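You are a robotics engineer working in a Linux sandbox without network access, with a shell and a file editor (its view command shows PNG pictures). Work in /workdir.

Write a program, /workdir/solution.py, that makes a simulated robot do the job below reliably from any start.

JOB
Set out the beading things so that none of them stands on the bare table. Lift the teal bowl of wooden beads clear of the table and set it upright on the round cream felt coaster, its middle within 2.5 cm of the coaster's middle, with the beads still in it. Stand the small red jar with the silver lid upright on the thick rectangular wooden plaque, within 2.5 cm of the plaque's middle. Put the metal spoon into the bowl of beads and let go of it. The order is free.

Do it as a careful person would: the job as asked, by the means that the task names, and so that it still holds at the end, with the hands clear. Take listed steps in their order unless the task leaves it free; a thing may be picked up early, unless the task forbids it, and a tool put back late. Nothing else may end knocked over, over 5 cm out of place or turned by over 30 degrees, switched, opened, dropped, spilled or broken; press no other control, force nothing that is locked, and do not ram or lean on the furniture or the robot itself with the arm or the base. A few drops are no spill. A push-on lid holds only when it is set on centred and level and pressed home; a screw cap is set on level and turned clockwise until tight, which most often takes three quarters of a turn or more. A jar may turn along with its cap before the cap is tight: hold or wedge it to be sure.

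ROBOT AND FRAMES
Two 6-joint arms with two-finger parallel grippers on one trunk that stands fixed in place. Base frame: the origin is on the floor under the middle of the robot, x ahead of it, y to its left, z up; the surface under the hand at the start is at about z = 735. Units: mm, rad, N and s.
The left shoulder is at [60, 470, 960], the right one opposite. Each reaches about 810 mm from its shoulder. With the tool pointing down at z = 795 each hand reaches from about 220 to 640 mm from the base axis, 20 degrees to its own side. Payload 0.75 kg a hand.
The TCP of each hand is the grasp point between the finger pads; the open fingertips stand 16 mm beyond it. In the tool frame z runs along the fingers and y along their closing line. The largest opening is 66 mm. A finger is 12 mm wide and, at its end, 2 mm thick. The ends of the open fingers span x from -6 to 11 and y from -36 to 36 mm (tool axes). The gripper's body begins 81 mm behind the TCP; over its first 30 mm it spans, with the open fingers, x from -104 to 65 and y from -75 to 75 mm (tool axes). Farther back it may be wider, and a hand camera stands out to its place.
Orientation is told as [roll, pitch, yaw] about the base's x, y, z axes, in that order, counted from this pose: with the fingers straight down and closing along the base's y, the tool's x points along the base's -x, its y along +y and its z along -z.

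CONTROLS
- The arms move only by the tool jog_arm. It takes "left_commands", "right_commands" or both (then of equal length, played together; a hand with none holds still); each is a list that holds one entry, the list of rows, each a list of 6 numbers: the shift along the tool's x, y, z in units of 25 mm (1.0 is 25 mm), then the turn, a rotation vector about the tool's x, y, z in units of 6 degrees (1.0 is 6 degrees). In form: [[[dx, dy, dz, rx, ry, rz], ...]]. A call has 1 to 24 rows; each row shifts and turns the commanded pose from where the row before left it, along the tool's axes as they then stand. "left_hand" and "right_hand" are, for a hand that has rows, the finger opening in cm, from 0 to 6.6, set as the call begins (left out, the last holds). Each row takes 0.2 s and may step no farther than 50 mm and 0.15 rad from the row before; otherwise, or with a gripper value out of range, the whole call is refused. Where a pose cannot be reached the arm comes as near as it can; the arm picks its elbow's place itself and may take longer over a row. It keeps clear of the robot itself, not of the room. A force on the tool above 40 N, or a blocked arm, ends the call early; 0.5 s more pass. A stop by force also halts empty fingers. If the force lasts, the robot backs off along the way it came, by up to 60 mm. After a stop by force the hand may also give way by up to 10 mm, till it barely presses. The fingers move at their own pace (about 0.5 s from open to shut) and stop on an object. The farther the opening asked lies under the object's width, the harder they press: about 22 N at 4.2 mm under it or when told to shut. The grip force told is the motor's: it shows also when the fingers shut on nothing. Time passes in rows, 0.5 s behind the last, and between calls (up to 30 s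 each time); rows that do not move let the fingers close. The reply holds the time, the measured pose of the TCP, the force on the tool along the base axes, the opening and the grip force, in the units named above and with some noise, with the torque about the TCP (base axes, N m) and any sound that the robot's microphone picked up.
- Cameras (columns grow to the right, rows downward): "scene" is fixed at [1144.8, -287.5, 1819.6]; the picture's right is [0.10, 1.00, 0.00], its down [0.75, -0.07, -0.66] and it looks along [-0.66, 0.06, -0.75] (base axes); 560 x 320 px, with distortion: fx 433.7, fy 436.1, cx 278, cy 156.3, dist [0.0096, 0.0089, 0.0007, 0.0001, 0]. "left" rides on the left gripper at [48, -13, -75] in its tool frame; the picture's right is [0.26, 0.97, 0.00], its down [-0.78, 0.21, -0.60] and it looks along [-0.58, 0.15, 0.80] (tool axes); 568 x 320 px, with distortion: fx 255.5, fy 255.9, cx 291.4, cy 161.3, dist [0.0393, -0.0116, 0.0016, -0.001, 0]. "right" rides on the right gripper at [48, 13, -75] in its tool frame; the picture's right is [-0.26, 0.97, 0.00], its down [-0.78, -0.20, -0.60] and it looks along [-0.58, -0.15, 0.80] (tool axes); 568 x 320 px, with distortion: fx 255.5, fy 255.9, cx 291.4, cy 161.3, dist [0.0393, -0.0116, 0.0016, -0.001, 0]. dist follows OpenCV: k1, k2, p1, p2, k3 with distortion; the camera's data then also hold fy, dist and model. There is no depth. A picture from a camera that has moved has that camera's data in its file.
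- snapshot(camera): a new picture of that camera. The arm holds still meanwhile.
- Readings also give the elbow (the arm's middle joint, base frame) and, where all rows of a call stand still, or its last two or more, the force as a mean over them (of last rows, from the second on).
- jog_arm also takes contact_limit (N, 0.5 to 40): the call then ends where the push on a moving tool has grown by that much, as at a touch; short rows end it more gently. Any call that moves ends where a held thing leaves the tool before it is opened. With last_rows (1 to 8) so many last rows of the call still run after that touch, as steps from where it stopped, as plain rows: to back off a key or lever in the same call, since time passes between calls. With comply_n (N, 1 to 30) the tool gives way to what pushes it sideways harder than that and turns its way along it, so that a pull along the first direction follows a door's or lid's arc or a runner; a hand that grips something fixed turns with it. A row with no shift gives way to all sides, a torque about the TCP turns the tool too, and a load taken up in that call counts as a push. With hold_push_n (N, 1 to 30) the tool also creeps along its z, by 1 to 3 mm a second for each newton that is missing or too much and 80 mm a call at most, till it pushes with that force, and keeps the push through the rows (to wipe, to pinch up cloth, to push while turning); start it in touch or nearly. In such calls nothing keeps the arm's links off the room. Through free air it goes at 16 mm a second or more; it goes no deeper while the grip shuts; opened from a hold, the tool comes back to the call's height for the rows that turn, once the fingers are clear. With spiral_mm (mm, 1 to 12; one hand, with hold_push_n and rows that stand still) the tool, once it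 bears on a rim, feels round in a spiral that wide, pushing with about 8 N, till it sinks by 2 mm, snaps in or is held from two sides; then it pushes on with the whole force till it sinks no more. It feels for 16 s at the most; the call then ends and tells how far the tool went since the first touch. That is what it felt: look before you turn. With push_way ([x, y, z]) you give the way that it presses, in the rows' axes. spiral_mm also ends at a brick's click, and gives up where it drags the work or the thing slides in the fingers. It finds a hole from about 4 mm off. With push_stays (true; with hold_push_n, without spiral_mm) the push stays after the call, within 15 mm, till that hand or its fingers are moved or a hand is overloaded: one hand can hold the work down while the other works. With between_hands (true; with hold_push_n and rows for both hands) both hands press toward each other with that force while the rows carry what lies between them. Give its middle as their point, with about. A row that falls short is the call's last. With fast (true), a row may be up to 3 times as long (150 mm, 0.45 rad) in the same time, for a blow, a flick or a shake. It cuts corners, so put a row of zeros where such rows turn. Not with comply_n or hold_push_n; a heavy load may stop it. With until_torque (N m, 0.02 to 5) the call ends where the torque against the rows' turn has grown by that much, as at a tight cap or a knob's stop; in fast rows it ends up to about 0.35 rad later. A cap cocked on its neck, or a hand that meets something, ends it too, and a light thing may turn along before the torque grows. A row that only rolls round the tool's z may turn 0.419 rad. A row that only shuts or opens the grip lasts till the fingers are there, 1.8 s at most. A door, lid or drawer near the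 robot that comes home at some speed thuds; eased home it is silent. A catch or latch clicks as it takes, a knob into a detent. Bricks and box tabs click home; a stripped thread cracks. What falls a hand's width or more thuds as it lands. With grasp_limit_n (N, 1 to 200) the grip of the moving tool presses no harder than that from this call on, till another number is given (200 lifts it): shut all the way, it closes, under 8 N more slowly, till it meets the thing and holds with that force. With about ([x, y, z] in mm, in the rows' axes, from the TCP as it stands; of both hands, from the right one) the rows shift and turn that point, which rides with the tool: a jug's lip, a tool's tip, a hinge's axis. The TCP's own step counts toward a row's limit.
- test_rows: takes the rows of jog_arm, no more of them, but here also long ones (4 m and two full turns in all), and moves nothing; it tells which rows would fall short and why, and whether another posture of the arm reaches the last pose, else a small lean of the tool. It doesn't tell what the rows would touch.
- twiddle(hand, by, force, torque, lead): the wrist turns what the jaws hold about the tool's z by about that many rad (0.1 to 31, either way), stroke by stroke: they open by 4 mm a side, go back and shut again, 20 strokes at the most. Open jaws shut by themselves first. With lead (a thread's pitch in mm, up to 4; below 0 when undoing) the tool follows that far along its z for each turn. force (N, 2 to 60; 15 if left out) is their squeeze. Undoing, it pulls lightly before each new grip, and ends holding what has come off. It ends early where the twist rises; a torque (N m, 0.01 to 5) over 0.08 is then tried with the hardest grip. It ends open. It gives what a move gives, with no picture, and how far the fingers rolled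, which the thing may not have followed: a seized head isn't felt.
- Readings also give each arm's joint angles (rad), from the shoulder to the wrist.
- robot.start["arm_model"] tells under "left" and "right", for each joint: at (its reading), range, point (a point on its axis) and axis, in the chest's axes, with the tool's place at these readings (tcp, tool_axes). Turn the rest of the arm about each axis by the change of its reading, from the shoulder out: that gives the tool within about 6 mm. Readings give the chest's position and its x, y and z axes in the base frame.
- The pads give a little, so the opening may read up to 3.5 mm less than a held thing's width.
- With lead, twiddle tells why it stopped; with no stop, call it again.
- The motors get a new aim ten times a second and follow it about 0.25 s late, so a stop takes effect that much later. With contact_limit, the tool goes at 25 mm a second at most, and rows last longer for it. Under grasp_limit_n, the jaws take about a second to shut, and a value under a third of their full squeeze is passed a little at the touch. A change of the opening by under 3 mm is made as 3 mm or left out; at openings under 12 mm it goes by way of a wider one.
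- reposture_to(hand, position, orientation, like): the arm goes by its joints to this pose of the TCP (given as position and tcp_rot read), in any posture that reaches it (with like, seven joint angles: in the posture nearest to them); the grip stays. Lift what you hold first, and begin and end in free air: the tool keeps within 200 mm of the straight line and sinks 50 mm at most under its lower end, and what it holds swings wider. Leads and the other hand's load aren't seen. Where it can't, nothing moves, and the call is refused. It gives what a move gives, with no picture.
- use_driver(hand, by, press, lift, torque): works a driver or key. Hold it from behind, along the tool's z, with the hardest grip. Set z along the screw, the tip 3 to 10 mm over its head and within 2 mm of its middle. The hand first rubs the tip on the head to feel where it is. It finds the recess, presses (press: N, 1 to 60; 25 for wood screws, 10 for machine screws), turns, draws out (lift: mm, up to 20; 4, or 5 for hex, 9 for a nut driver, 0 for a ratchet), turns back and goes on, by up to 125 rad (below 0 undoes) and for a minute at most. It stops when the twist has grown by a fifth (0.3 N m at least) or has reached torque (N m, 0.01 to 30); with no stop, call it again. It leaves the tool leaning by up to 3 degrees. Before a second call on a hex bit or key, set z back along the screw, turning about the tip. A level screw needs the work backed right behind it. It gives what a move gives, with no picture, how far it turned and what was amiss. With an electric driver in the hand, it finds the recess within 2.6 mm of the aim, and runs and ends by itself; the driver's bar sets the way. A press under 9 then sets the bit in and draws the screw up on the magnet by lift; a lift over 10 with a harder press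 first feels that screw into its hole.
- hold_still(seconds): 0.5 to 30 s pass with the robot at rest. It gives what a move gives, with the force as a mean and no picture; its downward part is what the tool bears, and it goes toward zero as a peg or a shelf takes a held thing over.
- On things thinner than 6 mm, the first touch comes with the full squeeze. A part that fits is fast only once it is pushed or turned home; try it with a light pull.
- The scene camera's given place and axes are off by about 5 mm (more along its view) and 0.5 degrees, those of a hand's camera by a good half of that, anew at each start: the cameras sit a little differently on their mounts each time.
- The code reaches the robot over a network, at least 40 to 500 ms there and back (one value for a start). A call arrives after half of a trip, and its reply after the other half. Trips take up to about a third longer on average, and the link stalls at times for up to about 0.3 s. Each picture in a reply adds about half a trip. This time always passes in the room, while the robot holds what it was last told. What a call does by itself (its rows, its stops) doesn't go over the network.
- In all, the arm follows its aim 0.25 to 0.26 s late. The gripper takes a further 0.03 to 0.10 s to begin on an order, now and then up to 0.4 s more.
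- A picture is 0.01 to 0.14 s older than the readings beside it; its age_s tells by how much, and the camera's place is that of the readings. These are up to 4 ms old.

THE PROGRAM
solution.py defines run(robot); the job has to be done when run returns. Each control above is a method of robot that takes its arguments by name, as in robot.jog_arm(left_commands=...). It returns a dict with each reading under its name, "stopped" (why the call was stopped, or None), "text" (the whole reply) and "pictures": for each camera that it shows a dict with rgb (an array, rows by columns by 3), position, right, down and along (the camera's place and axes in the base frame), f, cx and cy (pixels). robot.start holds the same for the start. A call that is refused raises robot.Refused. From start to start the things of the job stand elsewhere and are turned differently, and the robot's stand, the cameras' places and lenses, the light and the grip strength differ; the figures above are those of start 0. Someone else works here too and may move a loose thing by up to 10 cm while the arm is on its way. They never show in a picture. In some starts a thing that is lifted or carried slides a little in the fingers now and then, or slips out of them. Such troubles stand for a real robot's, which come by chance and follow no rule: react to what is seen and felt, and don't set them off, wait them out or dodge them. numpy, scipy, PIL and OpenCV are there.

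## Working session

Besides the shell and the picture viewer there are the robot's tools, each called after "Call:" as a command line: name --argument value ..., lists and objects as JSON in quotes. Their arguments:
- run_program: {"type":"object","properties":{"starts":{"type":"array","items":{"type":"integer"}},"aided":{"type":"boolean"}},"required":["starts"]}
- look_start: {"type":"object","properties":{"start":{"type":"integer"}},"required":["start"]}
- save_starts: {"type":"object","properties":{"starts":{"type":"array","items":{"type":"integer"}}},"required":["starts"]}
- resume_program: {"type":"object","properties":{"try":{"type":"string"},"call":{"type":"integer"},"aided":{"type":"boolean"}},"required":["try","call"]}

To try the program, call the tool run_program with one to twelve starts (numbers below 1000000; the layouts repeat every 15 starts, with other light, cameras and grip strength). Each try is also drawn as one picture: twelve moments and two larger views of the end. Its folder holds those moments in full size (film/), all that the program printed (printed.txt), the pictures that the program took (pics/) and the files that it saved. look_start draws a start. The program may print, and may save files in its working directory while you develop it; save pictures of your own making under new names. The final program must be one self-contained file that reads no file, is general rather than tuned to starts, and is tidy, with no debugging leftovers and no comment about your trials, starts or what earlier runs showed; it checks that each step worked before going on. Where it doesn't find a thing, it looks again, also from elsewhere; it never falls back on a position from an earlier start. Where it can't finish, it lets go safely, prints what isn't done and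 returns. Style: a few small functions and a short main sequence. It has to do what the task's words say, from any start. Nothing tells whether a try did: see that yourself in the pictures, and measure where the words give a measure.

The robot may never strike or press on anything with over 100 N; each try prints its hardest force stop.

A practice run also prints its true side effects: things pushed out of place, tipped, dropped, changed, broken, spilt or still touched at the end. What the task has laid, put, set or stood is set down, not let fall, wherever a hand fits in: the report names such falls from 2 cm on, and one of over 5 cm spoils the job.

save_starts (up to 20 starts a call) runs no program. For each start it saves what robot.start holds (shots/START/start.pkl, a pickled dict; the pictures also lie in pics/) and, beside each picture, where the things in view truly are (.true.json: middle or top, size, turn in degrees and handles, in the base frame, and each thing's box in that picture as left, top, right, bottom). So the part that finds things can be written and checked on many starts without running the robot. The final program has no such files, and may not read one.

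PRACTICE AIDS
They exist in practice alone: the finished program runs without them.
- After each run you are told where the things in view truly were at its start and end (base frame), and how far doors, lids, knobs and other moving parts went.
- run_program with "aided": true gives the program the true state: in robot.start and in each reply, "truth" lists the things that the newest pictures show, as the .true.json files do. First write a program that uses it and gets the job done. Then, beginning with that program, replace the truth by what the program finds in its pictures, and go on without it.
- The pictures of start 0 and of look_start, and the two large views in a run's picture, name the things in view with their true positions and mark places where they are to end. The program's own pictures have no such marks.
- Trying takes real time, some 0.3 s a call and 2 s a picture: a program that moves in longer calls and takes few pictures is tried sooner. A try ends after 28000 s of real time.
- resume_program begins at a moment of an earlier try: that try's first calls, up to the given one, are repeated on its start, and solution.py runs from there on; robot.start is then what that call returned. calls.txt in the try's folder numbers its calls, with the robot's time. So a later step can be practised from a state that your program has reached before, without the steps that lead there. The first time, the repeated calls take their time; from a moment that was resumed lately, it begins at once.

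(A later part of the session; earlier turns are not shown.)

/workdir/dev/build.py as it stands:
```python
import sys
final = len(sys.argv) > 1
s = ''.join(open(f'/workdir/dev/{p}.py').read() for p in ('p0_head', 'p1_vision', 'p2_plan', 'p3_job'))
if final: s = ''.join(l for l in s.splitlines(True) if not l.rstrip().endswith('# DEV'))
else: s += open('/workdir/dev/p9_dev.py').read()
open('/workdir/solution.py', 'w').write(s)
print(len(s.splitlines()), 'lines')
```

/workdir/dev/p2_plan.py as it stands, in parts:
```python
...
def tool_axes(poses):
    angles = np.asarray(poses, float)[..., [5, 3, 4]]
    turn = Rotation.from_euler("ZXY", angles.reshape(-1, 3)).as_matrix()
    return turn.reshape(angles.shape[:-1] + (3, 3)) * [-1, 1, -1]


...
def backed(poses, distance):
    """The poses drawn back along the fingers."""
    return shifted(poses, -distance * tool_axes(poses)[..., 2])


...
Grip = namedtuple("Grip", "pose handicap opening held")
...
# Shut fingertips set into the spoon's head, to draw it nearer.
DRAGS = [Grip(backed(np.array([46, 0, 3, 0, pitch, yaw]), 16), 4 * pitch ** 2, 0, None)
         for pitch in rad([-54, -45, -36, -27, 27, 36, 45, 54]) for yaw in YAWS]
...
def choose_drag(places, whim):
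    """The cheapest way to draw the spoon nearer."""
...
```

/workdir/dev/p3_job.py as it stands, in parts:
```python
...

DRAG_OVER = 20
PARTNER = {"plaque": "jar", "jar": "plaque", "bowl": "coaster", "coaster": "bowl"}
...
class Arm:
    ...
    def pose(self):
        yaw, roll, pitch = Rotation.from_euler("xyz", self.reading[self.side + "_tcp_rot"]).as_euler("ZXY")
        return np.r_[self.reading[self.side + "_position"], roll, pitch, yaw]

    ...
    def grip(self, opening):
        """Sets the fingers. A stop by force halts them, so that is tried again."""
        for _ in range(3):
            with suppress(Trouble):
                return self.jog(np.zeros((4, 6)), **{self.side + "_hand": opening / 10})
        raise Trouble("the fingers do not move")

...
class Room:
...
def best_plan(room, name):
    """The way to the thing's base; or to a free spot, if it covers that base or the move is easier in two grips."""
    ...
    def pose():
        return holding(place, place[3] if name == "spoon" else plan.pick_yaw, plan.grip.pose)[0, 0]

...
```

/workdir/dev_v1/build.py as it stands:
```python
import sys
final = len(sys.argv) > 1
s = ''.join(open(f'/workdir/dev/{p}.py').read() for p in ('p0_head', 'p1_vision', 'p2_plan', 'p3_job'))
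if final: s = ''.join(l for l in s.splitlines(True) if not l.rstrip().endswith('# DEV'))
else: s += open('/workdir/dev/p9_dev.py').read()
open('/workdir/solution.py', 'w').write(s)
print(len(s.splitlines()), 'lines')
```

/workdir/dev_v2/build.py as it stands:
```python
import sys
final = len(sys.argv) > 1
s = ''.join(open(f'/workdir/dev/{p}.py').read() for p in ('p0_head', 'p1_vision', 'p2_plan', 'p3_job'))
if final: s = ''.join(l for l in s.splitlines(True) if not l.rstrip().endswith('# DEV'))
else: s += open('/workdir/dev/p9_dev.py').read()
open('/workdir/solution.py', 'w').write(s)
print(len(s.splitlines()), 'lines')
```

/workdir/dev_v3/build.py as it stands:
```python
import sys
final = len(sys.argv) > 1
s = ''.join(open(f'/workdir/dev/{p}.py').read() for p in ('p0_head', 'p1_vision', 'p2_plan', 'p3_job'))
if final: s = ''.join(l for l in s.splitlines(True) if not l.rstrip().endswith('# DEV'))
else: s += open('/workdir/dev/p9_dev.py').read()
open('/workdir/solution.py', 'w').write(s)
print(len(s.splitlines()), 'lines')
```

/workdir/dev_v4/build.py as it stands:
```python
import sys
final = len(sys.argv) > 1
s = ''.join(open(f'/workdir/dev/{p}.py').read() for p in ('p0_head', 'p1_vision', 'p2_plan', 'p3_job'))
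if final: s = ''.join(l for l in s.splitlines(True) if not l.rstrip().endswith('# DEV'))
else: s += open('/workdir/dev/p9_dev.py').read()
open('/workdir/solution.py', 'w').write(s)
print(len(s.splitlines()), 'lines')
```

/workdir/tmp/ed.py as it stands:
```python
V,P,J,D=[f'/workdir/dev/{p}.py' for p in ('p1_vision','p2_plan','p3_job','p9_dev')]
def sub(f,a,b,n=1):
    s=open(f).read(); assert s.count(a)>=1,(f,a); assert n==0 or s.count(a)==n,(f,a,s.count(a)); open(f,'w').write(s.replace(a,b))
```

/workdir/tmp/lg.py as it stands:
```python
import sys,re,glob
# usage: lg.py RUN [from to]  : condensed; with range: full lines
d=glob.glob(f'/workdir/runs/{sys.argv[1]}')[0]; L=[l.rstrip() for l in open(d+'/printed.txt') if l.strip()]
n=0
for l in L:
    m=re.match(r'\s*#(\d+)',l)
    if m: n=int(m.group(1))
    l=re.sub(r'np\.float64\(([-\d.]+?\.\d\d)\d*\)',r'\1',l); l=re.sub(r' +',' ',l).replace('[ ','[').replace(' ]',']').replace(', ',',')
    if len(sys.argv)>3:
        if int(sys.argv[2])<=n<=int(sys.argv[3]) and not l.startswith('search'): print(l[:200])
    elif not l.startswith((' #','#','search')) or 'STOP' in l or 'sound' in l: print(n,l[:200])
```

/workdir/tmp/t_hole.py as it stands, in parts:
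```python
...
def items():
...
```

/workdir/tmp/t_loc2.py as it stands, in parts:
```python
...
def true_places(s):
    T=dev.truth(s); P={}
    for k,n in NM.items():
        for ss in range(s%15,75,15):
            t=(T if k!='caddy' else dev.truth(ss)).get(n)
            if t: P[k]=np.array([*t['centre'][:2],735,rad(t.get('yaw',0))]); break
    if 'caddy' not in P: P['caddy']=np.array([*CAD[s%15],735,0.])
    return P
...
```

```bash
cd /workdir && python tmp/sm.py 023; grep -h "^plan" runs/023*/printed.txt | tr -s ' ' | cut -c1-130 | head -8; python tmp/lg.py 023_start26 30 42
```

```text
023_start26 calls 218 Fmax 30 jar 9 bowl 6 spoon 19 trace:spoon 0.94 err [-2.1 -11.3] 
  spoon/l1295* <<8 Trying again: what is left is out of sight or out of reach>> 
  spoon/l1296* sp:1.39[-3,-9] sp:1.21[-6,1] grasp+3 trace:spoon 0.94 err [-6.7 -9.4] 
  spoon/l1037* sp:1.42[7,-2] sp:1.28[4,2] grasp+9 
  spoon/l12 bo:0.91[4,-8] sp:1.32[1,-14] sp:1.39[0,-9] grasp+5 put+7 peek:837
plan spoon left 1294.8 [46. 11.31 14.31] [ 0. -45. 270. 0. 0.] [634.87 23.72 735.06 1.33] off [0. 0. 0. 0.] 
plan spoon left 1295.6 [46. 11.31 14.31] [ 0. -45. 270. 0. 0.] [634.87 23.72 735.06 1.33] off [0. 0. 0. 0.] 
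plan spoon left 1037.0 [48.93 10.93 14.31] [ 0. -45. 255. 0. 0.] [635.3 24.63 735.14 1.37] off [-0.86 1.99 0. 0. ] 
plan spoon left 12.4 [ 2. 3.16 14.62] [ 24. 0. 180. 73.98 60. ] None off [6.03 5.64 0. 0. ] 
 #30 l t331.1 n1 [624.7,82.4,802.6] [0 -45 -5] F [-12.5,11.6,4.6] w 0.0 25.3 HELD spoon [31. -46. 54.] tilt 18
 #31 l t331.8 n1 [623.8,82.8,799.1] [0 -45 -5] F [-12.4,13.4,6.2] w 0.0 25.3 HELD spoon [28. -47. 52.] tilt 18
 #32 l t332.6 n1 [623.6,83.4,796.2] [0 -45 -5] F [-14.0,11.8,6.4] w 0.0 26.0 HELD spoon [26. -47. 50.] tilt 18
 #33 l t333.4 n1 [623.5,83.7,792.2] [1 -45 -5] F [-11.7,11.4,6.1] w 0.0 25.7 HELD spoon [23. -48. 48.] tilt 18
 #34 l t334.1 n1 [623.6,82.4,788.4] [0 -45 -5] F [-17.0,15.2,7.0] w 0.0 25.6 HELD spoon [20. -46. 45.] tilt 18
 #35 l t334.9 n1 [624.3,82.0,787.1] [0 -45 -5] F [-7.9,6.8,6.2] w 0.0 26.4 HELD spoon [20. -46. 43.] tilt 18
 #36 l t335.6 n1 [624.7,80.4,786.3] [-1 -45 -4] F [-4.2,4.3,5.8] w 0.0 25.9 HELD spoon [21. -44. 43.] tilt 18
 #37 l t336.4 n1 [623.6,81.1,781.5] [-1 -45 -4] F [-17.4,16.4,6.0] w 0.0 25.7 HELD spoon [16. -45. 40.] tilt 18
 #38 l t337.2 n1 [624.1,82.0,778.0] [0 -45 -5] F [-17.5,17.0,6.7] w 0.0 25.7 HELD spoon [14. -46. 37.] tilt 18
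 #39 l t337.9 n1 [624.9,82.3,777.8] [0 -45 -5] F [-4.2,3.0,4.9] w 0.0 26.1 HELD spoon [14. -46. 36.] tilt 18
 #40 l t338.7 n1 [624.9,82.0,776.6] [0 -45 -5] F [1.6,-2.1,4.6] w 0.0 25.8 HELD spoon [14. -46. 35.] tilt 18
 #41 l t339.5 n1 [624.8,81.6,772.8] [0 -45 -5] F [2.6,-2.7,3.9] w 0.0 25.1 HELD spoon [11. -45. 33.] tilt 18
 #42 l t340.2 n1 [622.2,81.9,766.3] [0 -45 -5] F [-18.5,16.7,6.6] w 0.0 25.4 HELD spoon [4. -45. 30.] tilt 18
```

```bash
cd /workdir && grep -n -B5 -A6 "^grasp" runs/023_start26/printed.txt | tr -s ' ' | cut -c1-140 | head -26; grep -E "^sight|MOVED" runs/023_start26/printed.txt | tr -s ' '; grep "snap scene" runs/023_start26/printed.txt | sed -e "s/{.*'spoon'//"
```

```text
69- #46 l t343.3 n1 [623.2, 82.9, 753.5] [ 0 -45 -5] F [-17.6, 15.0, 9.0] w 0.0 25.4 HELD spoon [ -3. -45. 18.] tilt 36 
70- #47 l t344.1 n1 [623.9, 82.3, 752.4] [ 0 -45 -5] F [-16.6, 14.6, 8.8] w 0.0 25.5 HELD spoon [ -4. -45. 16.] tilt 45 
71- #48 l t344.9 n1 [625.0, 82.1, 752.3] [ 0 -45 -5] F [-13.2, 11.6, 10.3] w 0.0 26.1 HELD spoon [ -4. -45. 16.] tilt 45 
72- #49 l t345.7 n1 [625.9, 81.7, 751.9] [ 0 -46 -5] F [1.6, -2.8, 6.1] w 0.0 25.9 HELD spoon [ -4. -45. 15.] tilt 45 
73-lower [13.9 15.2 8.2 4.1 3. 2.9 2.5] [ 7.4 9. 8.8 10.3 6.1] 6.1 32 
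74:grasp spoon [623.99 82.6 749.38 0. -0.79 -0.08] [ 1.91 -0.9 2.52 -0. -0.01 -0. ] 
75- #50 l t347.1 n4 [626.0, 81.7, 751.8] [ 0 -46 -5] F [-0.1, -1.8, 7.2] w 0.0 25.2 HELD spoon [ -4. -45. 15.] tilt 45 
76- #51 l t350.6 n15 [555.0, 93.1, 754.1] [ -1 -30 -4] F [17.2, -9.4, 6.6] w 0.0 25.4 HELD spoon [-73. -52. 57.] tilt 5 
77- #52 l t351.4 n1 [551.0, 93.0, 754.0] [ -1 -29 -4] F [11.4, -4.4, 5.7] w 0.0 25.2 HELD spoon [-77. -52. 57.] tilt 5 
78- #53 l t352.2 n1 [548.4, 93.7, 754.0] [ -1 -29 -4] F [20.3, -13.8, 2.4] w 0.0 25.3 HELD spoon [-80. -52. 58.] tilt 5 
79- #54 l t353.0 n1 [545.7, 94.2, 754.2] [ 0 -28 -5] F [9.5, -4.4, -0.3] w 0.0 26.2 HELD spoon [-83. -52. 59.] tilt 5 
80- #55 l t354.0 n1 [545.2, 94.3, 754.3] [ 0 -28 -5] F [-0.5, 1.9, -1.3] w 0.0 25.8 HELD spoon [-83. -52. 59.] tilt 5 
--
149- #111 l t433.8 n1 [644.5, 83.8, 758.8] [ 0 -46 -23] F [3.7, -4.7, 7.4] w 0.0 25.9 HELD spoon [ -2. -48. 23.] tilt 13 
150- #112 l t434.6 n1 [644.5, 83.8, 758.6] [ 0 -46 -23] F [-7.0, 4.1, 9.5] w 0.0 26.0 HELD spoon [ -2. -48. 22.] tilt 14 
151- #113 l t435.4 n1 [644.5, 83.7, 758.6] [ 0 -46 -23] F [-3.2, 2.6, 11.0] w 0.0 25.6 HELD spoon [ -3. -47. 22.] tilt 14 
152- #114 l t436.1 n1 [644.4, 83.7, 758.5] [ 0 -46 -23] F [-6.7, 6.3, 12.4] w 0.0 25.9 HELD spoon [ -3. -47. 22.] tilt 14 
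153-lower [9.8 9.5 9.5 9.3 9.1 9.1 9. ] [11. 7.4 9.5 11. 12.4] 6.95 24 
154:grasp spoon [642. 85.79 749.45 0. -0.79 -0.41] [ 2.4 -2.09 9.05 -0. -0.01 -0. ] 
155- #115 l t437.5 n4 [644.5, 83.7, 758.4] [ 0 -46 -23] F [-5.7, 4.9, 12.5] w 0.0 25.9 HELD spoon [ -3. -48. 22.] tilt 14 
156- #116 l t441.3 n16 [571.0, 117.8, 758.1] [ 0 -29 -23] F [15.1, -10.5, 9.1] w 0.0 25.7 HELD spoon [ -5. -45. 16.] tilt 37 
157- #117 l t442.0 n1 [568.4, 119.2, 758.0] [ 0 -28 -23] F [15.8, -11.3, 5.7] w 0.0 25.9 HELD spoon [ -5. -45. 15.] tilt 37 
158- #118 l t442.8 n1 [566.0, 120.1, 758.3] [ 0 -27 -23] F [0.0, -0.6, 5.8] w 0.0 26.1 HELD spoon [ -5. -45. 15.] tilt 37 
159- #119 l t443.6 n1 [565.7, 120.3, 758.5] [ 0 -27 -23] F [14.8, -10.5, 0.0] w 0.0 26.1 HELD spoon [ -5. -44. 16.] tilt 37 
160- #120 l t444.4 n1 [564.7, 121.1, 758.5] [ 0 -27 -23] F [10.7, -8.7, -1.6] w 0.0 26.2 HELD spoon [ -5. -45. 16.] tilt 37 
--
sight spoon [634.01 25.71 735.06 1.51] 1.39 err [-3. -9.3] z 4.1 tyaw 78.0
sight spoon [631.55 35.83 735.06 1.49] 1.21 err [-5.5 0.8] z 4.1 tyaw 78.0
sight spoon [649.08 31.93 735.14 1.41] 1.42 err [ 7.1 -2.1] z 1.1 tyaw 74.0
sight spoon [645.8 35.8 735.14 1.43] 1.28 err [3.8 1.8] z 1.1 tyaw 74.0
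sight bowl [ 321.46 -139.56 747. 1.05] 0.91 err [ 3.5 -7.6] z 0.0 tyaw 60.0
sight spoon [561.33 59.6 735. 1.33] 1.32 err [ 1.3 -14.4] z 3.0 tyaw 71.0
sight spoon [560.39 65. 735. 1.37] 1.39 err [ 0.4 -9. ] z 3.0 tyaw 71.0
#1 snap scene : (637, 35, 742, 18)}
#2 snap scene : (637, 35, 742, 18)}
#5 snap scene : (637, 35, 742, 18)}
#9 snap scene : (637, 35, 742, 18)}
#75 snap scene : (642, 34, 742, 5)}
#78 snap scene : (642, 34, 742, 5)}
#83 snap scene : (642, 34, 742, 5)}
#139 snap scene : (560, 74, 742, 13)}
#186 snap scene : (311, -152, 821, 70)}
#215 snap scene : (311, -151, 791, 34)}
```

```bash
cd /workdir/tmp && python - <<'E'
from ed import *
sub(P,'Grip(backed(np.array([46, 0, 3, 0, pitch, yaw]), 16)','Grip(backed(np.array([46, 0, 7, 0, pitch, yaw]), 9)')
E
cat > t_plan5.py <<'E'
from t_loc2 import true_places
import sys
exec(''.join(open(f'/workdir/dev/{p}.py').read() for p in ('p0_head','p1_vision','p2_plan','p3_job')))
log=lambda *a:None
DRAG_OVER=1e9
from multiprocessing import Pool
class R:
    setbacks=0; offset=0
    def missing(s,n): return []
def one(s):
    out=[]
    for d in ((0,0),(12,0),(0,12),(0,-12)):
        P=true_places(s); P['jar']=P['plaque']+[0,0,16,0]; P['bowl']=P['coaster']+[0,0,12,0]
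        r=R(); r.places={k:v+[*d,0,0] for k,v in P.items()}; p=best_plan(r,'spoon')
        t=f"{p.side[0]}{p.cost:5.1f} x{(p.grip.pose[:3]+16*tool_axes(p.grip.pose)[:,2])[0]:3.0f} {np.degrees(p.grip.pose[3]):3.0f},{np.degrees(p.grip.pose[4]):3.0f}"+('*' if p.spot is not None else ' ')+f" D{choose_drag(r.places,0).cost:.0f}"
        out.append(t.ljust(30))
    return f'{s:2d} '+'|'.join(out)
if __name__=='__main__': print('\n'.join(Pool(2).map(one,range(15))))
E
python t_plan5.py
```

```text
 0 r  2.1 x-18  -8,  9  D2       |r  2.2 x-18  -8,  9  D2       |r  2.3 x-18  -8,  9  D2       |r  2.0 x-18  -8,  9  D2       
 1 r  4.1 x-18   8,-27  D1115    |r  5.3 x-18   8,-27  D1121    |r  5.4 x-18   8,-27  D1119    |r  3.5 x-18   8,-27  D1022    
 2 r  7.6 x-28 -16,-27  D5       |r  9.4 x -8 -24,-18  D6       |r  9.1 x-28 -16,-27  D5       |r  6.2 x-18  16, 18  D6       
 3 l  5.7 x  2   8,-18* D3       |l  5.8 x  2   8,-18* D3       |l  5.5 x  2   8,-18* D3       |l  5.9 x  2   8,-18* D3       
 4 l 12.4 x  2  16, 27* D3       |l 12.7 x  2  16, 27* D3       |l 10.5 x  2   8, 27* D3       |l 12.8 x  2  16, 27* D3       
 5 r 13.4 x  2  24, 27* D4       |r 16.5 x  2  32, 27* D5       |r 16.6 x  2  32, 27* D5       |r 11.7 x  2  24, 27* D4       
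 6 l  7.6 x-28  24, 18  D10      |l  8.0 x-28  24,  9  D13      |l  6.6 x-28  16,  9  D9       |l  8.2 x-28  24,  9  D12      
 7 r 12.2 x  2   8,-36* D4       |r 15.6 x  2   0,-45* D5       |r 14.9 x  2   0,-45* D4       |r 11.0 x  2   0,-36* D4       
 8 l  8.1 x  2   0, 18  D3       |l  8.8 x  2   0, 18  D3       |l  7.5 x  2  -8, 18  D3       |l  8.9 x  2   0, 18  D3       
 9 l  6.9 x -8  16,  9* D3       |l  8.4 x -8  24,  9* D3       |l  9.7 x  2  16,  9  D3       |l  8.1 x  2  16,  9* D3       
10 l  6.1 x  2   8, -9* D4       |l  6.2 x  2   8, -9* D5       |l  5.7 x  2   8,  0* D4       |l  6.3 x  2   8, -9* D5       
11 l 13.4 x  2  24,  0  D8       |l 18.6 x  2  24,  0  D10      |l 10.9 x -8  24,  0  D7       |l 17.8 x  2  24,  0  D10      
12 r  4.0 x-28  -8,-27  D11      |r  4.7 x-28  -8,-27  D15      |r  4.4 x-28  -8,-27  D9       |r  3.8 x-28  -8,-27  D17      
13 l  3.5 x  2   0,  9  D3       |l  3.5 x  2   0,  9  D3       |l  3.4 x  2   0,  9  D2       |l  3.6 x  2   0,  9  D3       
14 l 19.6 x  2   0,-45* D6       |l1460.5 x  2   0,-45* D8      |l 15.6 x  2   0,-45* D5       |r 22.3 x  2 -40,  9* D8       
```

```bash
cd /workdir/tmp && python - <<'E'
from ed import *
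sub(D,"print('\\n' * 1500)","print('=' * 1600)")
sub(J,'DRAG_OVER = 20','DRAG_OVER = 18')
E
cd .. && python dev/build.py
```

```text
955 lines
```

Call:
run_program --starts '[100,101,102,103,104,105,106,107]' --aided true

```text
start 100: the program ran to its end; ended at 425 s after 336 calls; force stops 0; side effects: none; picture: runs/024_start100/film.png
truly, at the start (base frame, mm): wood bead bowl middle [345.0, 28.0, 763.0], turned -177.0 degrees; wool coaster middle [267.0, -241.0, 741.0], turned 57.0 degrees; bead jar middle [421.0, -234.0, 768.0], turned 51.0 degrees; wooden plaque middle [600.0, -158.0, 743.0], turned -15.0 degrees; bead spoon middle [497.0, 92.0, 742.0], turned 103.0 degrees; black caddy cup middle [537.0, 297.0, 827.0], turned -90.0 degrees; black caddy cup middle [643.0, 268.0, 827.0], turned -90.0 degrees; turning tool caddy basket middle [604.0, 336.0, 804.0], turned to -0.0 degrees (shut 0.0, open 360.0); felt pen middle [544.0, 434.0, 860.0], turned -90.0 degrees; black caddy cup middle [565.0, 403.0, 827.0], turned -90.0 degrees; chipboard picture postcard middle [580.0, -560.0, 736.0], turned -90.0 degrees
truly, at the end (base frame, mm): wood bead bowl middle [255.0, -255.0, 775.0], turned -133.0 degrees; wool coaster middle [267.0, -241.0, 741.0], turned 57.0 degrees; bead jar middle [599.0, -162.0, 784.0], turned 36.0 degrees; wooden plaque middle [600.0, -158.0, 743.0], turned -15.0 degrees; bead spoon middle [240.0, -235.0, 788.0], turned -50.0 degrees; felt pen middle [535.0, 382.0, 860.0], turned -90.0 degrees; felt pen middle [596.0, 424.0, 860.0], turned -90.0 degrees; black caddy cup middle [565.0, 403.0, 827.0], turned -90.0 degrees; black caddy cup middle [537.0, 297.0, 827.0], turned -90.0 degrees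; turning tool caddy basket middle [604.0, 336.0, 804.0], turned to -0.0 degrees (shut 0.0, open 360.0); black caddy cup middle [672.0, 374.0, 827.0], turned -90.0 degrees; felt pen middle [693.0, 344.0, 860.0], turned -90.0 degrees; chipboard picture postcard middle [580.0, -560.0, 736.0], turned -90.0 degrees; black caddy cup middle [643.0, 268.0, 827.0], turned -90.0 degrees; turning tool caddy middle [604.0, 336.0, 743.0], turned -90.0 degrees
truly, parts that move: turning tool caddy basket turns from 0 (shut) to 360 (open) degrees: -0 at the start, -0 to -0 on the way, -0 at the end
162, 784, 0), 'plaque': (600, -158, 743, 0), 'spoon': (240, -235, 788, 101)}
search plaque [ 600.89 -159.64  735.      2.87] 0.95  err [ 0.9 -1.6] z 0.0 tyaw -15.0
search jar [ 597.93 -166.24  751.      0.  ] 0.79  err [-1.1 -4.2] z 0.0 tyaw 36.0
search bowl [ 252.99 -260.03  747.      0.  ] 0.93  err [-2. -5.] z 0.0 tyaw -133.0
search coaster [ 192.   -125.98  735.      0.39] 0.18  err [-75. 115.] z 0.0 tyaw 57.0
search spoon [ 722.21 -407.62  735.      4.88] 0.69  err [ 482.2 -172.6] z -10.0 tyaw -50.0
  #332 r t412.9 n16 [332.3, -333.4, 1006.4] [-7  3 88] F [-9.7, -6.9, -5.9] w 65.8 0.1  
  #333 r t416.6 n16 [291.5, -215.2, 901.4] [ 21  14 154] F [-8.6, -15.0, -2.4] w 65.8 0.1  
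#334 snap right 
peek 0.9 469 
  #335 r t420.8 n16 [338.0, -328.4, 1000.6] [-6  4 89] F [12.6, 8.7, 4.7] w 65.8 0.1  
  #336 r t424.6 n16 [333.6, -443.1, 1065.5] [  0 -24  21] F [11.9, 0.2, 8.5] w 65.8 0.0  
================================================================================================================================================================================================================================================================================================================================================================================================================================================================================================================================================================================================================================================================================================================================================================================================================================================================================================================================================================================================================================================================================================================================================================================================================================================================================================================================================================================================================================================================================================================================================================================================================================================================

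start 101: the program ran to its end; ended at 410 s after 249 calls; force stops 0; side effects: none; picture: runs/024_start101/film.png
truly, at the start (base frame, mm): wood bead bowl middle [387.0, 144.0, 763.0], turned 129.0 degrees; wool coaster middle [315.0, -127.0, 741.0], turned -170.0 degrees; bead jar middle [423.0, -335.0, 768.0], turned 83.0 degrees; wooden plaque middle [572.0, -224.0, 743.0], turned -157.0 degrees; bead spoon middle [584.0, 91.0, 742.0], turned 77.0 degrees; black caddy cup middle [587.0, 297.0, 827.0], turned -90.0 degrees; felt pen middle [585.0, 382.0, 860.0], turned -90.0 degrees; black caddy cup middle [693.0, 268.0, 827.0], turned -90.0 degrees; felt pen middle [637.0, 372.0, 860.0], turned -91.0 degrees; turning tool caddy basket middle [654.0, 335.0, 804.0], turned to -0.0 degrees (shut 0.0, open 360.0); felt pen middle [595.0, 434.0, 860.0], turned -91.0 degrees; black caddy cup middle [616.0, 403.0, 827.0], turned -90.0 degrees; felt pen middle [691.0, 353.0, 860.0], turned -90.0 degrees
truly, at the end (base frame, mm): wood bead bowl middle [320.0, -129.0, 775.0], turned 59.0 degrees; wool coaster middle [315.0, -128.0, 741.0], turned -170.0 degrees; bead jar middle [565.0, -223.0, 784.0], turned -41.0 degrees; wooden plaque middle [572.0, -224.0, 743.0], turned -157.0 degrees; bead spoon middle [300.0, -140.0, 791.0], turned 65.0 degrees; felt pen middle [585.0, 382.0, 860.0], turned -90.0 degrees; felt pen middle [595.0, 434.0, 860.0], turned -91.0 degrees; felt pen middle [637.0, 372.0, 860.0], turned -91.0 degrees; felt pen middle [646.0, 424.0, 860.0], turned -90.0 degrees; black caddy cup middle [616.0, 403.0, 827.0], turned -90.0 degrees; black caddy cup middle [587.0, 297.0, 827.0], turned -90.0 degrees; felt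 pen middle [701.0, 405.0, 860.0], turned -91.0 degrees; felt pen middle [691.0, 353.0, 860.0], turned -90.0 degrees; turning tool caddy basket middle [654.0, 335.0, 804.0], turned to -0.0 degrees (shut 0.0, open 360.0)
truly, parts that move: turning tool caddy basket turns from 0 (shut) to 360 (open) degrees: -0 at the start, -0 to -0 on the way, -0 at the end
45 l t399.0 n14 [328.8, 451.7, 1069.8] [ -3 -27 -19] F [10.1, 0.0, 4.3] w 65.8 0.0  
#246 snap scene {'bowl': (320, -129, 775, 0), 'coaster': (315, -128, 741, 0), 'jar': (565, -223, 784, 0), 'plaque': (572, -224, 743, 0), 'spoon': (300, -140, 791, 23)}
search plaque [ 568.16 -226.27  735.      0.39] 1.07  err [-3.8 -2.3] z 0.0 tyaw -157.0
search jar [ 556.61 -229.35  751.      0.  ] 0.62  err [-8.4 -6.3] z 0.0 tyaw -41.0
search bowl [ 320.64 -137.78  747.      0.  ] 0.97  err [ 0.6 -8.8] z 0.0 tyaw 59.0
search coaster [208.89  36.63 735.    -0.02] 0.51  err [-106.1  164.6] z 0.0 tyaw -170.0
search spoon [ 374.56 -173.64  735.      3.78] 0.53  err [ 74.6 -33.6] z -21.0 tyaw 65.0
  #247 r t405.1 n16 [358.4, -165.9, 901.9] [20  7 77] F [-15.4, -12.7, -2.4] w 65.5 0.0  
#248 snap right 
peek 0.92 445 
  #249 r t410.2 n16 [335.4, -443.3, 1064.0] [  1 -24  21] F [11.1, 0.7, 7.1] w 65.5 0.1  
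================================================================================================================================================================================================================================================================================================================================================================================================================================================================================================================================================================================================================================================================================================================================================================================================================================================================================================================================================================================================================================================================================================================================================================================================================================================================================================================================================================================================================================================================================================================================================================================================================================================================

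start 102: the program ran to its end; ended at 370 s after 316 calls; force stops 1, the hardest at 40 N; side effects: none; picture: runs/024_start102/film.png
truly, at the start (base frame, mm): wood bead bowl middle [349.0, 54.0, 763.0], turned -38.0 degrees; wool coaster middle [390.0, -291.0, 741.0], turned 22.0 degrees; bead jar middle [307.0, -438.0, 768.0], turned 88.0 degrees; wooden plaque middle [597.0, -267.0, 743.0], turned 27.0 degrees; bead spoon middle [526.0, -5.0, 742.0], turned 83.0 degrees; black caddy cup middle [537.0, 197.0, 827.0], turned -90.0 degrees; felt pen middle [535.0, 282.0, 860.0], turned -90.0 degrees; black caddy cup middle [643.0, 168.0, 827.0], turned -90.0 degrees; felt pen middle [587.0, 272.0, 860.0], turned -91.0 degrees; turning tool caddy basket middle [604.0, 235.0, 804.0], turned to -0.0 degrees (shut 0.0, open 360.0); felt pen middle [641.0, 253.0, 860.0], turned -90.0 degrees; black caddy cup middle [566.0, 303.0, 827.0], turned -90.0 degrees; felt pen middle [544.0, 334.0, 860.0], turned -91.0 degrees; felt pen middle [596.0, 324.0, 860.0], turned -90.0 degrees; felt pen middle [693.0, 244.0, 860.0], turned -91.0 degrees; paint bottle middle [750.0, -55.0, 784.0], turned -140.0 degrees
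truly, at the end (base frame, mm): wood bead bowl middle [368.0, -299.0, 774.0], turned -87.0 degrees; wool coaster middle [389.0, -290.0, 741.0], turned 23.0 degrees; bead jar middle [598.0, -270.0, 784.0], turned -30.0 degrees; wooden plaque middle [597.0, -267.0, 743.0], turned 27.0 degrees; bead spoon middle [341.0, -323.0, 791.0], turned 53.0 degrees; felt pen middle [544.0, 334.0, 860.0], turned -91.0 degrees; felt pen middle [535.0, 282.0, 860.0], turned -90.0 degrees; felt pen middle [596.0, 324.0, 860.0], turned -90.0 degrees; black caddy cup middle [566.0, 303.0, 827.0], turned -90.0 degrees; felt pen middle [587.0, 272.0, 860.0], turned -91.0 degrees; felt pen middle [651.0, 305.0, 860.0], turned -91.0 degrees; black caddy cup middle [537.0, 197.0, 827.0], turned -90.0 degrees; felt pen middle [641.0, 253.0, 860.0], turned -90.0 degrees; turning tool caddy basket middle [604.0, 235.0, 804.0], turned to -0.0 degrees (shut 0.0, open 360.0)
truly, parts that move: turning tool caddy basket turns from 0 (shut) to 360 (open) degrees: -0 at the start, -0 to -0 on the way, -0 at the end
9, -331.3, 851.2] [-8  4 48] F [1.1, 0.4, -6.9] w 66.0 0.2  
  #312 r t360.5 n16 [327.5, -448.0, 1067.6] [  1 -25  19] F [2.4, 2.7, -9.1] w 66.0 0.0  
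#313 snap scene {'bowl': (368, -299, 774, 0), 'coaster': (389, -290, 741, 0), 'jar': (598, -270, 784, 0), 'plaque': (597, -267, 743, 0), 'spoon': (341, -323, 791, 28)}
search plaque [ 589.64 -271.09  735.      0.49] 1.05  err [-7.4 -4.1] z 0.0 tyaw 27.0
search jar [ 591.74 -278.5   751.      0.  ] 0.59  err [-6.3 -8.5] z 0.0 tyaw -30.0
search bowl [ 368.44 -303.32  747.      0.  ] 0.91  err [ 0.4 -4.3] z 1.0 tyaw -87.0
search coaster None 0.0 
search spoon [ 260.2  -379.02  735.      0.82] 0.52  err [-80.8 -56. ] z -17.0 tyaw 53.0
  #314 r t365.7 n16 [400.8, -354.4, 909.2] [19  6 47] F [-14.5, -2.0, -2.4] w 66.0 0.1  
#315 snap right 
peek 0.84 562 
  #316 r t369.8 n16 [333.7, -444.8, 1066.7] [  1 -24  20] F [10.3, 1.6, 6.9] w 66.0 0.0  
================================================================================================================================================================================================================================================================================================================================================================================================================================================================================================================================================================================================================================================================================================================================================================================================================================================================================================================================================================================================================================================================================================================================================================================================================================================================================================================================================================================================================================================================================================================================================================================================================================================================

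start 103: the program ran to its end; ended at 311 s after 243 calls; force stops 0; side effects: none; picture: runs/024_start103/film.png
truly, at the start (base frame, mm): wood bead bowl middle [270.0, 333.0, 763.0], turned 178.0 degrees; wool coaster middle [294.0, -43.0, 741.0], turned -136.0 degrees; bead jar middle [446.0, -135.0, 768.0], turned 64.0 degrees; wooden plaque middle [505.0, 13.0, 743.0], turned 100.0 degrees; bead spoon middle [522.0, 288.0, 742.0], turned -99.0 degrees; black caddy cup middle [537.0, 497.0, 827.0], turned -90.0 degrees; felt pen middle [535.0, 582.0, 860.0], turned -90.0 degrees; black caddy cup middle [643.0, 468.0, 827.0], turned -90.0 degrees; felt pen middle [587.0, 573.0, 860.0], turned -90.0 degrees; felt pen middle [641.0, 553.0, 860.0], turned -90.0 degrees; turning tool caddy basket middle [604.0, 536.0, 804.0], turned to -0.0 degrees (shut 0.0, open 360.0); felt pen middle [544.0, 634.0, 860.0], turned -90.0 degrees; black caddy cup middle [565.0, 603.0, 827.0], turned -90.0 degrees; felt pen middle [693.0, 544.0, 860.0], turned -90.0 degrees; felt pen middle [596.0, 624.0, 860.0], turned -90.0 degrees; felt pen middle [651.0, 605.0, 860.0], turned -90.0 degrees
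truly, at the end (base frame, mm): wood bead bowl middle [304.0, -49.0, 775.0], turned -24.0 degrees; wool coaster middle [294.0, -44.0, 741.0], turned -136.0 degrees; bead jar middle [500.0, 15.0, 784.0], turned 18.0 degrees; wooden plaque middle [505.0, 13.0, 743.0], turned 100.0 degrees; bead spoon middle [288.0, -75.0, 792.0], turned 48.0 degrees; felt pen middle [535.0, 582.0, 860.0], turned -90.0 degrees; black caddy cup middle [537.0, 497.0, 827.0], turned -90.0 degrees; felt pen middle [544.0, 634.0, 860.0], turned -90.0 degrees; felt pen middle [587.0, 573.0, 860.0], turned -90.0 degrees; black caddy cup middle [565.0, 603.0, 827.0], turned -90.0 degrees; felt pen middle [596.0, 624.0, 860.0], turned -90.0 degrees; felt pen middle [641.0, 553.0, 860.0], turned -90.0 degrees; chipboard postcard middle [520.0, -520.0, 736.0], turned -90.0 degrees; turning tool caddy basket middle [604.0, 536.0, 804.0], turned to -0.0 degrees (shut 0.0, open 360.0); black caddy cup middle [643.0, 468.0, 827.0], turned -90.0 degrees; felt pen middle [651.0, 605.0, 860.0], turned -90.0 degrees
truly, parts that move: turning tool caddy basket turns from 0 (shut) to 360 (open) degrees: -0 at the start, -0 to -0 on the way, -0 at the end
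.3, -0.8] w 65.8 0.0  
  #239 l t301.4 n16 [330.7, 448.8, 1072.6] [ -3 -27 -19] F [10.6, -1.2, 5.2] w 65.8 0.1  
#240 snap scene {'bowl': (304, -49, 775, 0), 'coaster': (294, -44, 741, 0), 'jar': (500, 15, 784, 0), 'plaque': (505, 13, 743, 0), 'spoon': (288, -75, 792, 99)}
search plaque [511.11  11.12 735.     1.68] 0.93  err [ 6.1 -1.9] z 0.0 tyaw 100.0
search jar [500.57  10.52 751.     0.  ] 0.8  err [ 0.6 -4.5] z 0.0 tyaw 18.0
search bowl [306.64 -52.99 747.     0.  ] 0.94  err [ 2.6 -4. ] z 0.0 tyaw -24.0
search coaster [174.92  84.09 735.    -0.  ] 0.32  err [-119.1  128.1] z 0.0 tyaw -136.0
search spoon [358.09 -14.94 735.     4.75] 0.61  err [70.1 60.1] z -15.0 tyaw 48.0
  #241 r t307.0 n16 [320.0, -104.6, 899.3] [19  6 47] F [-11.8, -12.3, -1.2] w 65.5 0.0  
#242 snap right 
peek 1.0 471 
  #243 r t311.2 n16 [333.6, -442.8, 1066.1] [  1 -24  19] F [11.3, 0.7, 6.1] w 65.5 0.1  
=============================================================================================================================================================================================================================================================================================================================================================================================================================================================================================================================================================================================================================================================================================================================================================================================================================================================================================================================================================================================================================================================================================================================================================================================================================================================================================================================================================================================================================================================================================================================================================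===================================================================================================

start 104: the program ran to its end; ended at 683 s after 399 calls; force stops 0; side effects: bead jar tipped; bead jar was dropped, not set down; picture: runs/024_start104/film.png
truly, at the start (base frame, mm): wood bead bowl middle [264.0, 133.0, 763.0], turned -111.0 degrees; wool coaster middle [342.0, -192.0, 741.0], turned 86.0 degrees; bead jar middle [377.0, -299.0, 768.0], turned 57.0 degrees; wooden plaque middle [585.0, -165.0, 743.0], turned -115.0 degrees; bead spoon middle [593.0, -9.0, 742.0], turned 139.0 degrees; black caddy cup middle [537.0, 297.0, 827.0], turned -90.0 degrees; felt pen middle [535.0, 382.0, 860.0], turned -90.0 degrees; black caddy cup middle [643.0, 268.0, 827.0], turned -90.0 degrees; felt pen middle [587.0, 372.0, 860.0], turned -91.0 degrees; turning tool caddy basket middle [604.0, 335.0, 804.0], turned to -0.0 degrees (shut 0.0, open 360.0); felt pen middle [545.0, 434.0, 860.0], turned -91.0 degrees; black caddy cup middle [566.0, 403.0, 827.0], turned -90.0 degrees; felt pen middle [641.0, 353.0, 860.0], turned -90.0 degrees; felt pen middle [596.0, 424.0, 860.0], turned -90.0 degrees; felt pen middle [693.0, 344.0, 860.0], turned -91.0 degrees; felt pen middle [651.0, 405.0, 860.0], turned -91.0 degrees
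truly, at the end (base frame, mm): wood bead bowl middle [344.0, -189.0, 775.0], turned 124.0 degrees; wool coaster middle [342.0, -192.0, 741.0], turned 86.0 degrees; bead jar middle [473.0, -294.0, 761.0], turned -174.0 degrees; wooden plaque middle [587.0, -164.0, 743.0], turned -116.0 degrees; bead spoon middle [593.0, -9.0, 742.0], turned 139.0 degrees; felt pen middle [535.0, 382.0, 860.0], turned -90.0 degrees; felt pen middle [545.0, 434.0, 860.0], turned -91.0 degrees; felt pen middle [587.0, 372.0, 860.0], turned -91.0 degrees; felt pen middle [596.0, 424.0, 860.0], turned -90.0 degrees; black caddy cup middle [566.0, 403.0, 827.0], turned -90.0 degrees; black caddy cup middle [537.0, 297.0, 827.0], turned -90.0 degrees; felt pen middle [651.0, 405.0, 860.0], turned -91.0 degrees; felt pen middle [641.0, 353.0, 860.0], turned -90.0 degrees; turning tool caddy basket middle [604.0, 335.0, 804.0], turned to -0.0 degrees (shut 0.0, open 360.0); black caddy cup middle [672.0, 374.0, 827.0], turned -90.0 degrees; felt pen middle [703.0, 395.0, 860.0], turned -90.0 degrees
truly, parts that move: turning tool caddy basket turns from 0 (shut) to 360 (open) degrees: -0 at the start, -0 to -0 on the way, -0 at the end
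9.] tilt 89 
  #392 r t668.9 n1 [442.9, -259.9, 817.4] [  2 -23 134] F [0.9, -0.5, -8.0] w 0.0 25.9 HELD jar [64.  1. 34.] tilt 89 
  #393 r t669.8 n1 [443.2, -260.0, 824.0] [  2 -23 134] F [-0.5, -0.7, -8.2] w 0.0 25.4 HELD jar [66.  1. 40.] tilt 89 
  #394 r t670.8 n1 [444.0, -259.8, 831.8] [  1 -23 135] F [-0.1, -0.2, -8.5] w 0.0 26.0 HELD jar [69.  2. 48.] tilt 89 
  #395 r t671.7 n1 [443.3, -260.1, 838.3] [  2 -23 134] F [-0.8, 0.0, -7.2] w 0.0 25.8 HELD jar [72.  1. 53.] tilt 89 
  #396 r t672.6 n1 [443.9, -259.8, 845.2] [  2 -23 134] F [-0.4, -0.3, -7.8] w 0.0 25.8 HELD jar [74.  1. 60.] tilt 89 
  #397 r t674.5 n4 [444.8, -259.6, 846.9] [  1 -23 135] F [1.0, -0.1, -7.4] w 65.9 0.0  
  #398 r t678.5 n16 [400.3, -364.4, 984.7] [  0 -17  77] F [12.8, 3.1, 0.8] w 65.9 0.1  
  #399 r t682.4 n16 [328.6, -445.5, 1077.4] [  0 -27  20] F [9.5, 0.2, 4.1] w 65.9 0.0  
Not done: jar, spoon
=============================================================================================================================================================================================================================================================================================================================================================================================================================================================================================================================================================================================================================================================================================================================================================================================================================================================================================================================================================================================================================================================================================================================================================================================================================================================================================================================================================================================================================================================================================================================================================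===================================================================================================

start 105: the program ran to its end; ended at 358 s after 231 calls; force stops 0; side effects: none; picture: runs/024_start105/film.png
truly, at the start (base frame, mm): wood bead bowl middle [299.0, -23.0, 763.0], turned 97.0 degrees; wool coaster middle [448.0, -294.0, 741.0], turned 2.0 degrees; bead jar middle [460.0, -418.0, 768.0], turned 44.0 degrees; wooden plaque middle [547.0, -147.0, 743.0], turned -171.0 degrees; bead spoon middle [424.0, -110.0, 742.0], turned -96.0 degrees; black caddy cup middle [537.0, 197.0, 827.0], turned -90.0 degrees; felt pen middle [535.0, 282.0, 860.0], turned -90.0 degrees; black caddy cup middle [643.0, 168.0, 827.0], turned -90.0 degrees; felt pen middle [587.0, 272.0, 860.0], turned -91.0 degrees; turning tool caddy basket middle [604.0, 235.0, 804.0], turned to -0.0 degrees (shut 0.0, open 360.0); felt pen middle [544.0, 334.0, 860.0], turned -91.0 degrees; felt pen middle [641.0, 253.0, 860.0], turned -90.0 degrees; black caddy cup middle [566.0, 303.0, 827.0], turned -90.0 degrees; felt pen middle [596.0, 324.0, 860.0], turned -90.0 degrees; felt pen middle [693.0, 244.0, 860.0], turned -91.0 degrees; felt pen middle [651.0, 305.0, 860.0], turned -91.0 degrees
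truly, at the end (base frame, mm): wood bead bowl middle [437.0, -299.0, 775.0], turned 121.0 degrees; wool coaster middle [448.0, -294.0, 741.0], turned 2.0 degrees; bead jar middle [559.0, -145.0, 784.0], turned 61.0 degrees; wooden plaque middle [547.0, -147.0, 743.0], turned -171.0 degrees; bead spoon middle [417.0, -295.0, 790.0], turned 1.0 degrees; felt pen middle [544.0, 334.0, 860.0], turned -91.0 degrees; felt pen middle [535.0, 282.0, 860.0], turned -90.0 degrees; felt pen middle [596.0, 324.0, 860.0], turned -90.0 degrees; black caddy cup middle [566.0, 303.0, 827.0], turned -90.0 degrees; felt pen middle [587.0, 272.0, 860.0], turned -91.0 degrees; felt pen middle [651.0, 305.0, 860.0], turned -91.0 degrees; black caddy cup middle [537.0, 197.0, 827.0], turned -90.0 degrees; felt pen middle [641.0, 253.0, 860.0], turned -90.0 degrees; turning tool caddy basket middle [604.0, 235.0, 804.0], turned to -0.0 degrees (shut 0.0, open 360.0)
truly, parts that move: turning tool caddy basket turns from 0 (shut) to 360 (open) degrees: -0 at the start, -0 to -0 on the way, -0 at the end
7.3, -296.6, 850.2] [ 1 22  0] F [2.6, 1.1, -8.1] w 66.0 0.2  
  #227 r t347.3 n16 [330.5, -446.4, 1077.0] [  1 -26  20] F [11.2, -0.3, 7.6] w 66.0 0.0  
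#228 snap scene {'bowl': (437, -299, 775, 0), 'coaster': (448, -294, 741, 0), 'jar': (559, -145, 784, 0), 'plaque': (547, -147, 743, 0), 'spoon': (417, -295, 790, 24)}
search plaque [ 544.09 -150.41  735.      0.19] 0.92  err [-2.9 -3.4] z 0.0 tyaw -171.0
search jar [ 554.75 -145.81  751.      0.  ] 0.73  err [-4.3 -0.8] z 0.0 tyaw 61.0
search bowl [ 435.15 -301.03  747.      0.  ] 0.98  err [-1.9 -2. ] z 0.0 tyaw 121.0
search coaster None 0.0 
search spoon [739.02 -17.92 735.     5.01] 0.53  err [322.  277.1] z -20.0 tyaw 1.0
  #229 r t353.2 n16 [411.9, -353.6, 907.1] [20  6  2] F [-14.3, -3.2, -0.8] w 66.0 0.0  
#230 snap right 
peek 0.93 707 
  #231 r t358.3 n16 [335.3, -443.9, 1064.1] [  1 -25  20] F [11.3, -1.6, 8.1] w 66.0 0.0  
================================================================================================================================================================================================================================================================================================================================================================================================================================================================================================================================================================================================================================================================================================================================================================================================================================================================================================================================================================================================================================================================================================================================================================================================================================================================================================================================================================================================================================================================================================================================================================================================================================================================

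start 106: the program ran to its end; ended at 269 s after 210 calls; force stops 0; side effects: none; picture: runs/024_start106/film.png
truly, at the start (base frame, mm): wood bead bowl middle [326.0, 11.0, 763.0], turned -151.0 degrees; wool coaster middle [325.0, -173.0, 741.0], turned 108.0 degrees; bead jar middle [328.0, -291.0, 768.0], turned 145.0 degrees; wooden plaque middle [523.0, -280.0, 743.0], turned 125.0 degrees; bead spoon middle [568.0, -46.0, 742.0], turned 5.0 degrees; black caddy cup middle [537.0, 197.0, 827.0], turned -90.0 degrees; felt pen middle [587.0, 272.0, 860.0], turned -91.0 degrees; black caddy cup middle [643.0, 168.0, 827.0], turned -90.0 degrees; felt pen middle [544.0, 334.0, 860.0], turned -91.0 degrees; turning tool caddy basket middle [604.0, 235.0, 804.0], turned to -0.0 degrees (shut 0.0, open 360.0); black caddy cup middle [566.0, 303.0, 827.0], turned -90.0 degrees; felt pen middle [641.0, 253.0, 860.0], turned -90.0 degrees; felt pen middle [596.0, 324.0, 860.0], turned -90.0 degrees; felt pen middle [693.0, 244.0, 860.0], turned -91.0 degrees; black caddy cup middle [672.0, 274.0, 827.0], turned -90.0 degrees
truly, at the end (base frame, mm): wood bead bowl middle [322.0, -181.0, 775.0], turned -165.0 degrees; bead jar middle [525.0, -283.0, 784.0], turned -5.0 degrees; wooden plaque middle [523.0, -280.0, 743.0], turned 125.0 degrees; bead spoon middle [563.0, 63.0, 742.0], turned -27.0 degrees; felt pen middle [544.0, 334.0, 860.0], turned -91.0 degrees; felt pen middle [535.0, 282.0, 860.0], turned -90.0 degrees; felt pen middle [596.0, 324.0, 860.0], turned -90.0 degrees; black caddy cup middle [566.0, 303.0, 827.0], turned -90.0 degrees; felt pen middle [587.0, 272.0, 860.0], turned -91.0 degrees; felt pen middle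 [651.0, 305.0, 860.0], turned -91.0 degrees; black caddy cup middle [537.0, 197.0, 827.0], turned -90.0 degrees; felt pen middle [641.0, 253.0, 860.0], turned -90.0 degrees; turning tool caddy basket middle [604.0, 235.0, 804.0], turned to -0.0 degrees (shut 0.0, open 360.0)
truly, parts that move: turning tool caddy basket turns from 0 (shut) to 360 (open) degrees: -0 at the start, -0 to -0 on the way, -0 at the end
   -9.     0.   332.61  30.  ] [ 350. -350.  735.    0.] off [  6.21 -14.38   0.     0.  ] 
Trying again: what is left is out of sight or out of reach
#210 snap scene {'bowl': (322, -181, 775, 0), 'coaster': (325, -173, 741, 0), 'jar': (525, -283, 784, 0), 'plaque': (523, -280, 743, 0), 'spoon': (563, 63, 742, 18)}
search plaque [ 516.4  -286.42  735.      2.18] 1.03  err [-6.6 -6.4] z 0.0 tyaw 125.0
search jar [ 522.54 -290.34  751.      0.  ] 0.81  err [-2.5 -7.3] z 0.0 tyaw -5.0
search bowl [ 317.57 -187.41  747.      0.  ] 1.2  err [-4.4 -6.4] z 0.0 tyaw -165.0
search coaster None 0.0 
search spoon [558.87  58.3  735.     5.81] 1.09  err [-4.1 -4.7] z 4.0 tyaw -27.0
plan spoon right 2073.1 [-30.5   -4.57  12.11] [ 40.    -9.     0.   332.61  30.  ] [ 350. -350.  735.    0.] off [  6.21 -14.38   0.     0.  ] 
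Trying again: what is left is out of sight or out of reach
Not done: spoon
================================================================================================================================================================================================================================================================================================================================================================================================================================================================================================================================================================================================================================================================================================================================================================================================================================================================================================================================================================================================================================================================================================================================================================================================================================================================================================================================================================================================================================================================================================================================================================================================================================================================

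start 107: the program ran to its end; ended at 465 s after 308 calls; force stops 1, the hardest at 42 N; side effects: none; picture: runs/024_start107/film.png
truly, at the start (base frame, mm): wood bead bowl middle [348.0, 48.0, 763.0], turned -63.0 degrees; wool coaster middle [321.0, -213.0, 741.0], turned -146.0 degrees; bead jar middle [400.0, -335.0, 768.0], turned -38.0 degrees; wooden plaque middle [555.0, -266.0, 743.0], turned 100.0 degrees; bead spoon middle [521.0, -1.0, 742.0], turned 106.0 degrees; black caddy cup middle [537.0, 247.0, 827.0], turned -90.0 degrees; felt pen middle [535.0, 332.0, 860.0], turned -90.0 degrees; black caddy cup middle [643.0, 218.0, 827.0], turned -90.0 degrees; felt pen middle [587.0, 322.0, 860.0], turned -91.0 degrees; turning tool caddy basket middle [604.0, 285.0, 804.0], turned to -0.0 degrees (shut 0.0, open 360.0); felt pen middle [544.0, 384.0, 860.0], turned -91.0 degrees; felt pen middle [641.0, 303.0, 860.0], turned -90.0 degrees; black caddy cup middle [566.0, 353.0, 827.0], turned -90.0 degrees; turning tool caddy middle [604.0, 285.0, 743.0], turned -90.0 degrees; black caddy cup middle [672.0, 324.0, 827.0], turned -90.0 degrees; paint bottle middle [750.0, -5.0, 784.0], turned -140.0 degrees
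truly, at the end (base frame, mm): wood bead bowl middle [313.0, -218.0, 775.0], turned -40.0 degrees; wool coaster middle [321.0, -213.0, 741.0], turned -146.0 degrees; bead jar middle [556.0, -262.0, 784.0], turned 113.0 degrees; wooden plaque middle [555.0, -266.0, 743.0], turned 100.0 degrees; bead spoon middle [335.0, -222.0, 791.0], turned -159.0 degrees; felt pen middle [544.0, 384.0, 860.0], turned -91.0 degrees; felt pen middle [535.0, 332.0, 860.0], turned -90.0 degrees; felt pen middle [587.0, 322.0, 860.0], turned -91.0 degrees; black caddy cup middle [566.0, 353.0, 827.0], turned -90.0 degrees; black caddy cup middle [537.0, 247.0, 827.0], turned -90.0 degrees; felt pen middle [651.0, 355.0, 860.0], turned -91.0 degrees; felt pen middle [641.0, 303.0, 860.0], turned -90.0 degrees; turning tool caddy basket middle [604.0, 285.0, 804.0], turned to -0.0 degrees (shut 0.0, open 360.0); felt pen middle [703.0, 345.0, 860.0], turned -90.0 degrees; black caddy cup middle [672.0, 324.0, 827.0], turned -90.0 degrees; chipboard picture postcard middle [580.0, -610.0, 736.0], turned -90.0 degrees
truly, parts that move: turning tool caddy basket turns from 0 (shut) to 360 (open) degrees: -0 at the start, -0 to -0 on the way, -0 at the end
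300.  ] None off [-5.67 -3.45  0.    0.  ] 
Trying again: what is left is out of sight or out of reach
#308 snap scene {'bowl': (313, -218, 775, 0), 'coaster': (321, -213, 741, 0), 'jar': (556, -262, 784, 0), 'plaque': (555, -266, 743, 0), 'spoon': (335, -222, 791, 36)}
search plaque [ 558.86 -267.51  735.      1.79] 0.96  err [ 3.9 -1.5] z 0.0 tyaw 100.0
search jar [ 554.1  -268.21  751.      0.  ] 0.71  err [-1.9 -6.2] z 0.0 tyaw 113.0
search bowl [ 313.35 -217.16  747.      0.  ] 1.01  err [0.4 0.8] z 0.0 tyaw -40.0
search coaster [ 194.92 -160.45  735.      0.26] 0.28  err [-126.1   52.6] z 0.0 tyaw -146.0
search spoon [730.48  20.4  734.44   4.88] 0.43  err [395.5 242.4] z -17.6 tyaw -159.0
plan spoon left 5340.5 [-40.94   0.36   9.04] [-16.   -54.     0.   348.42 300.  ] None off [-5.67 -3.45  0.    0.  ] 
Trying again: what is left is out of sight or out of reach
Not done: spoon
=============================================================================================================================================================================================================================================================================================================================================================================================================================================================================================================================================================================================================================================================================================================================================================================================================================================================================================================================================================================================================================================================================================================================================================================================================================================================================================================================================================================================================================================================================================================================================================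===================================================================================================
```

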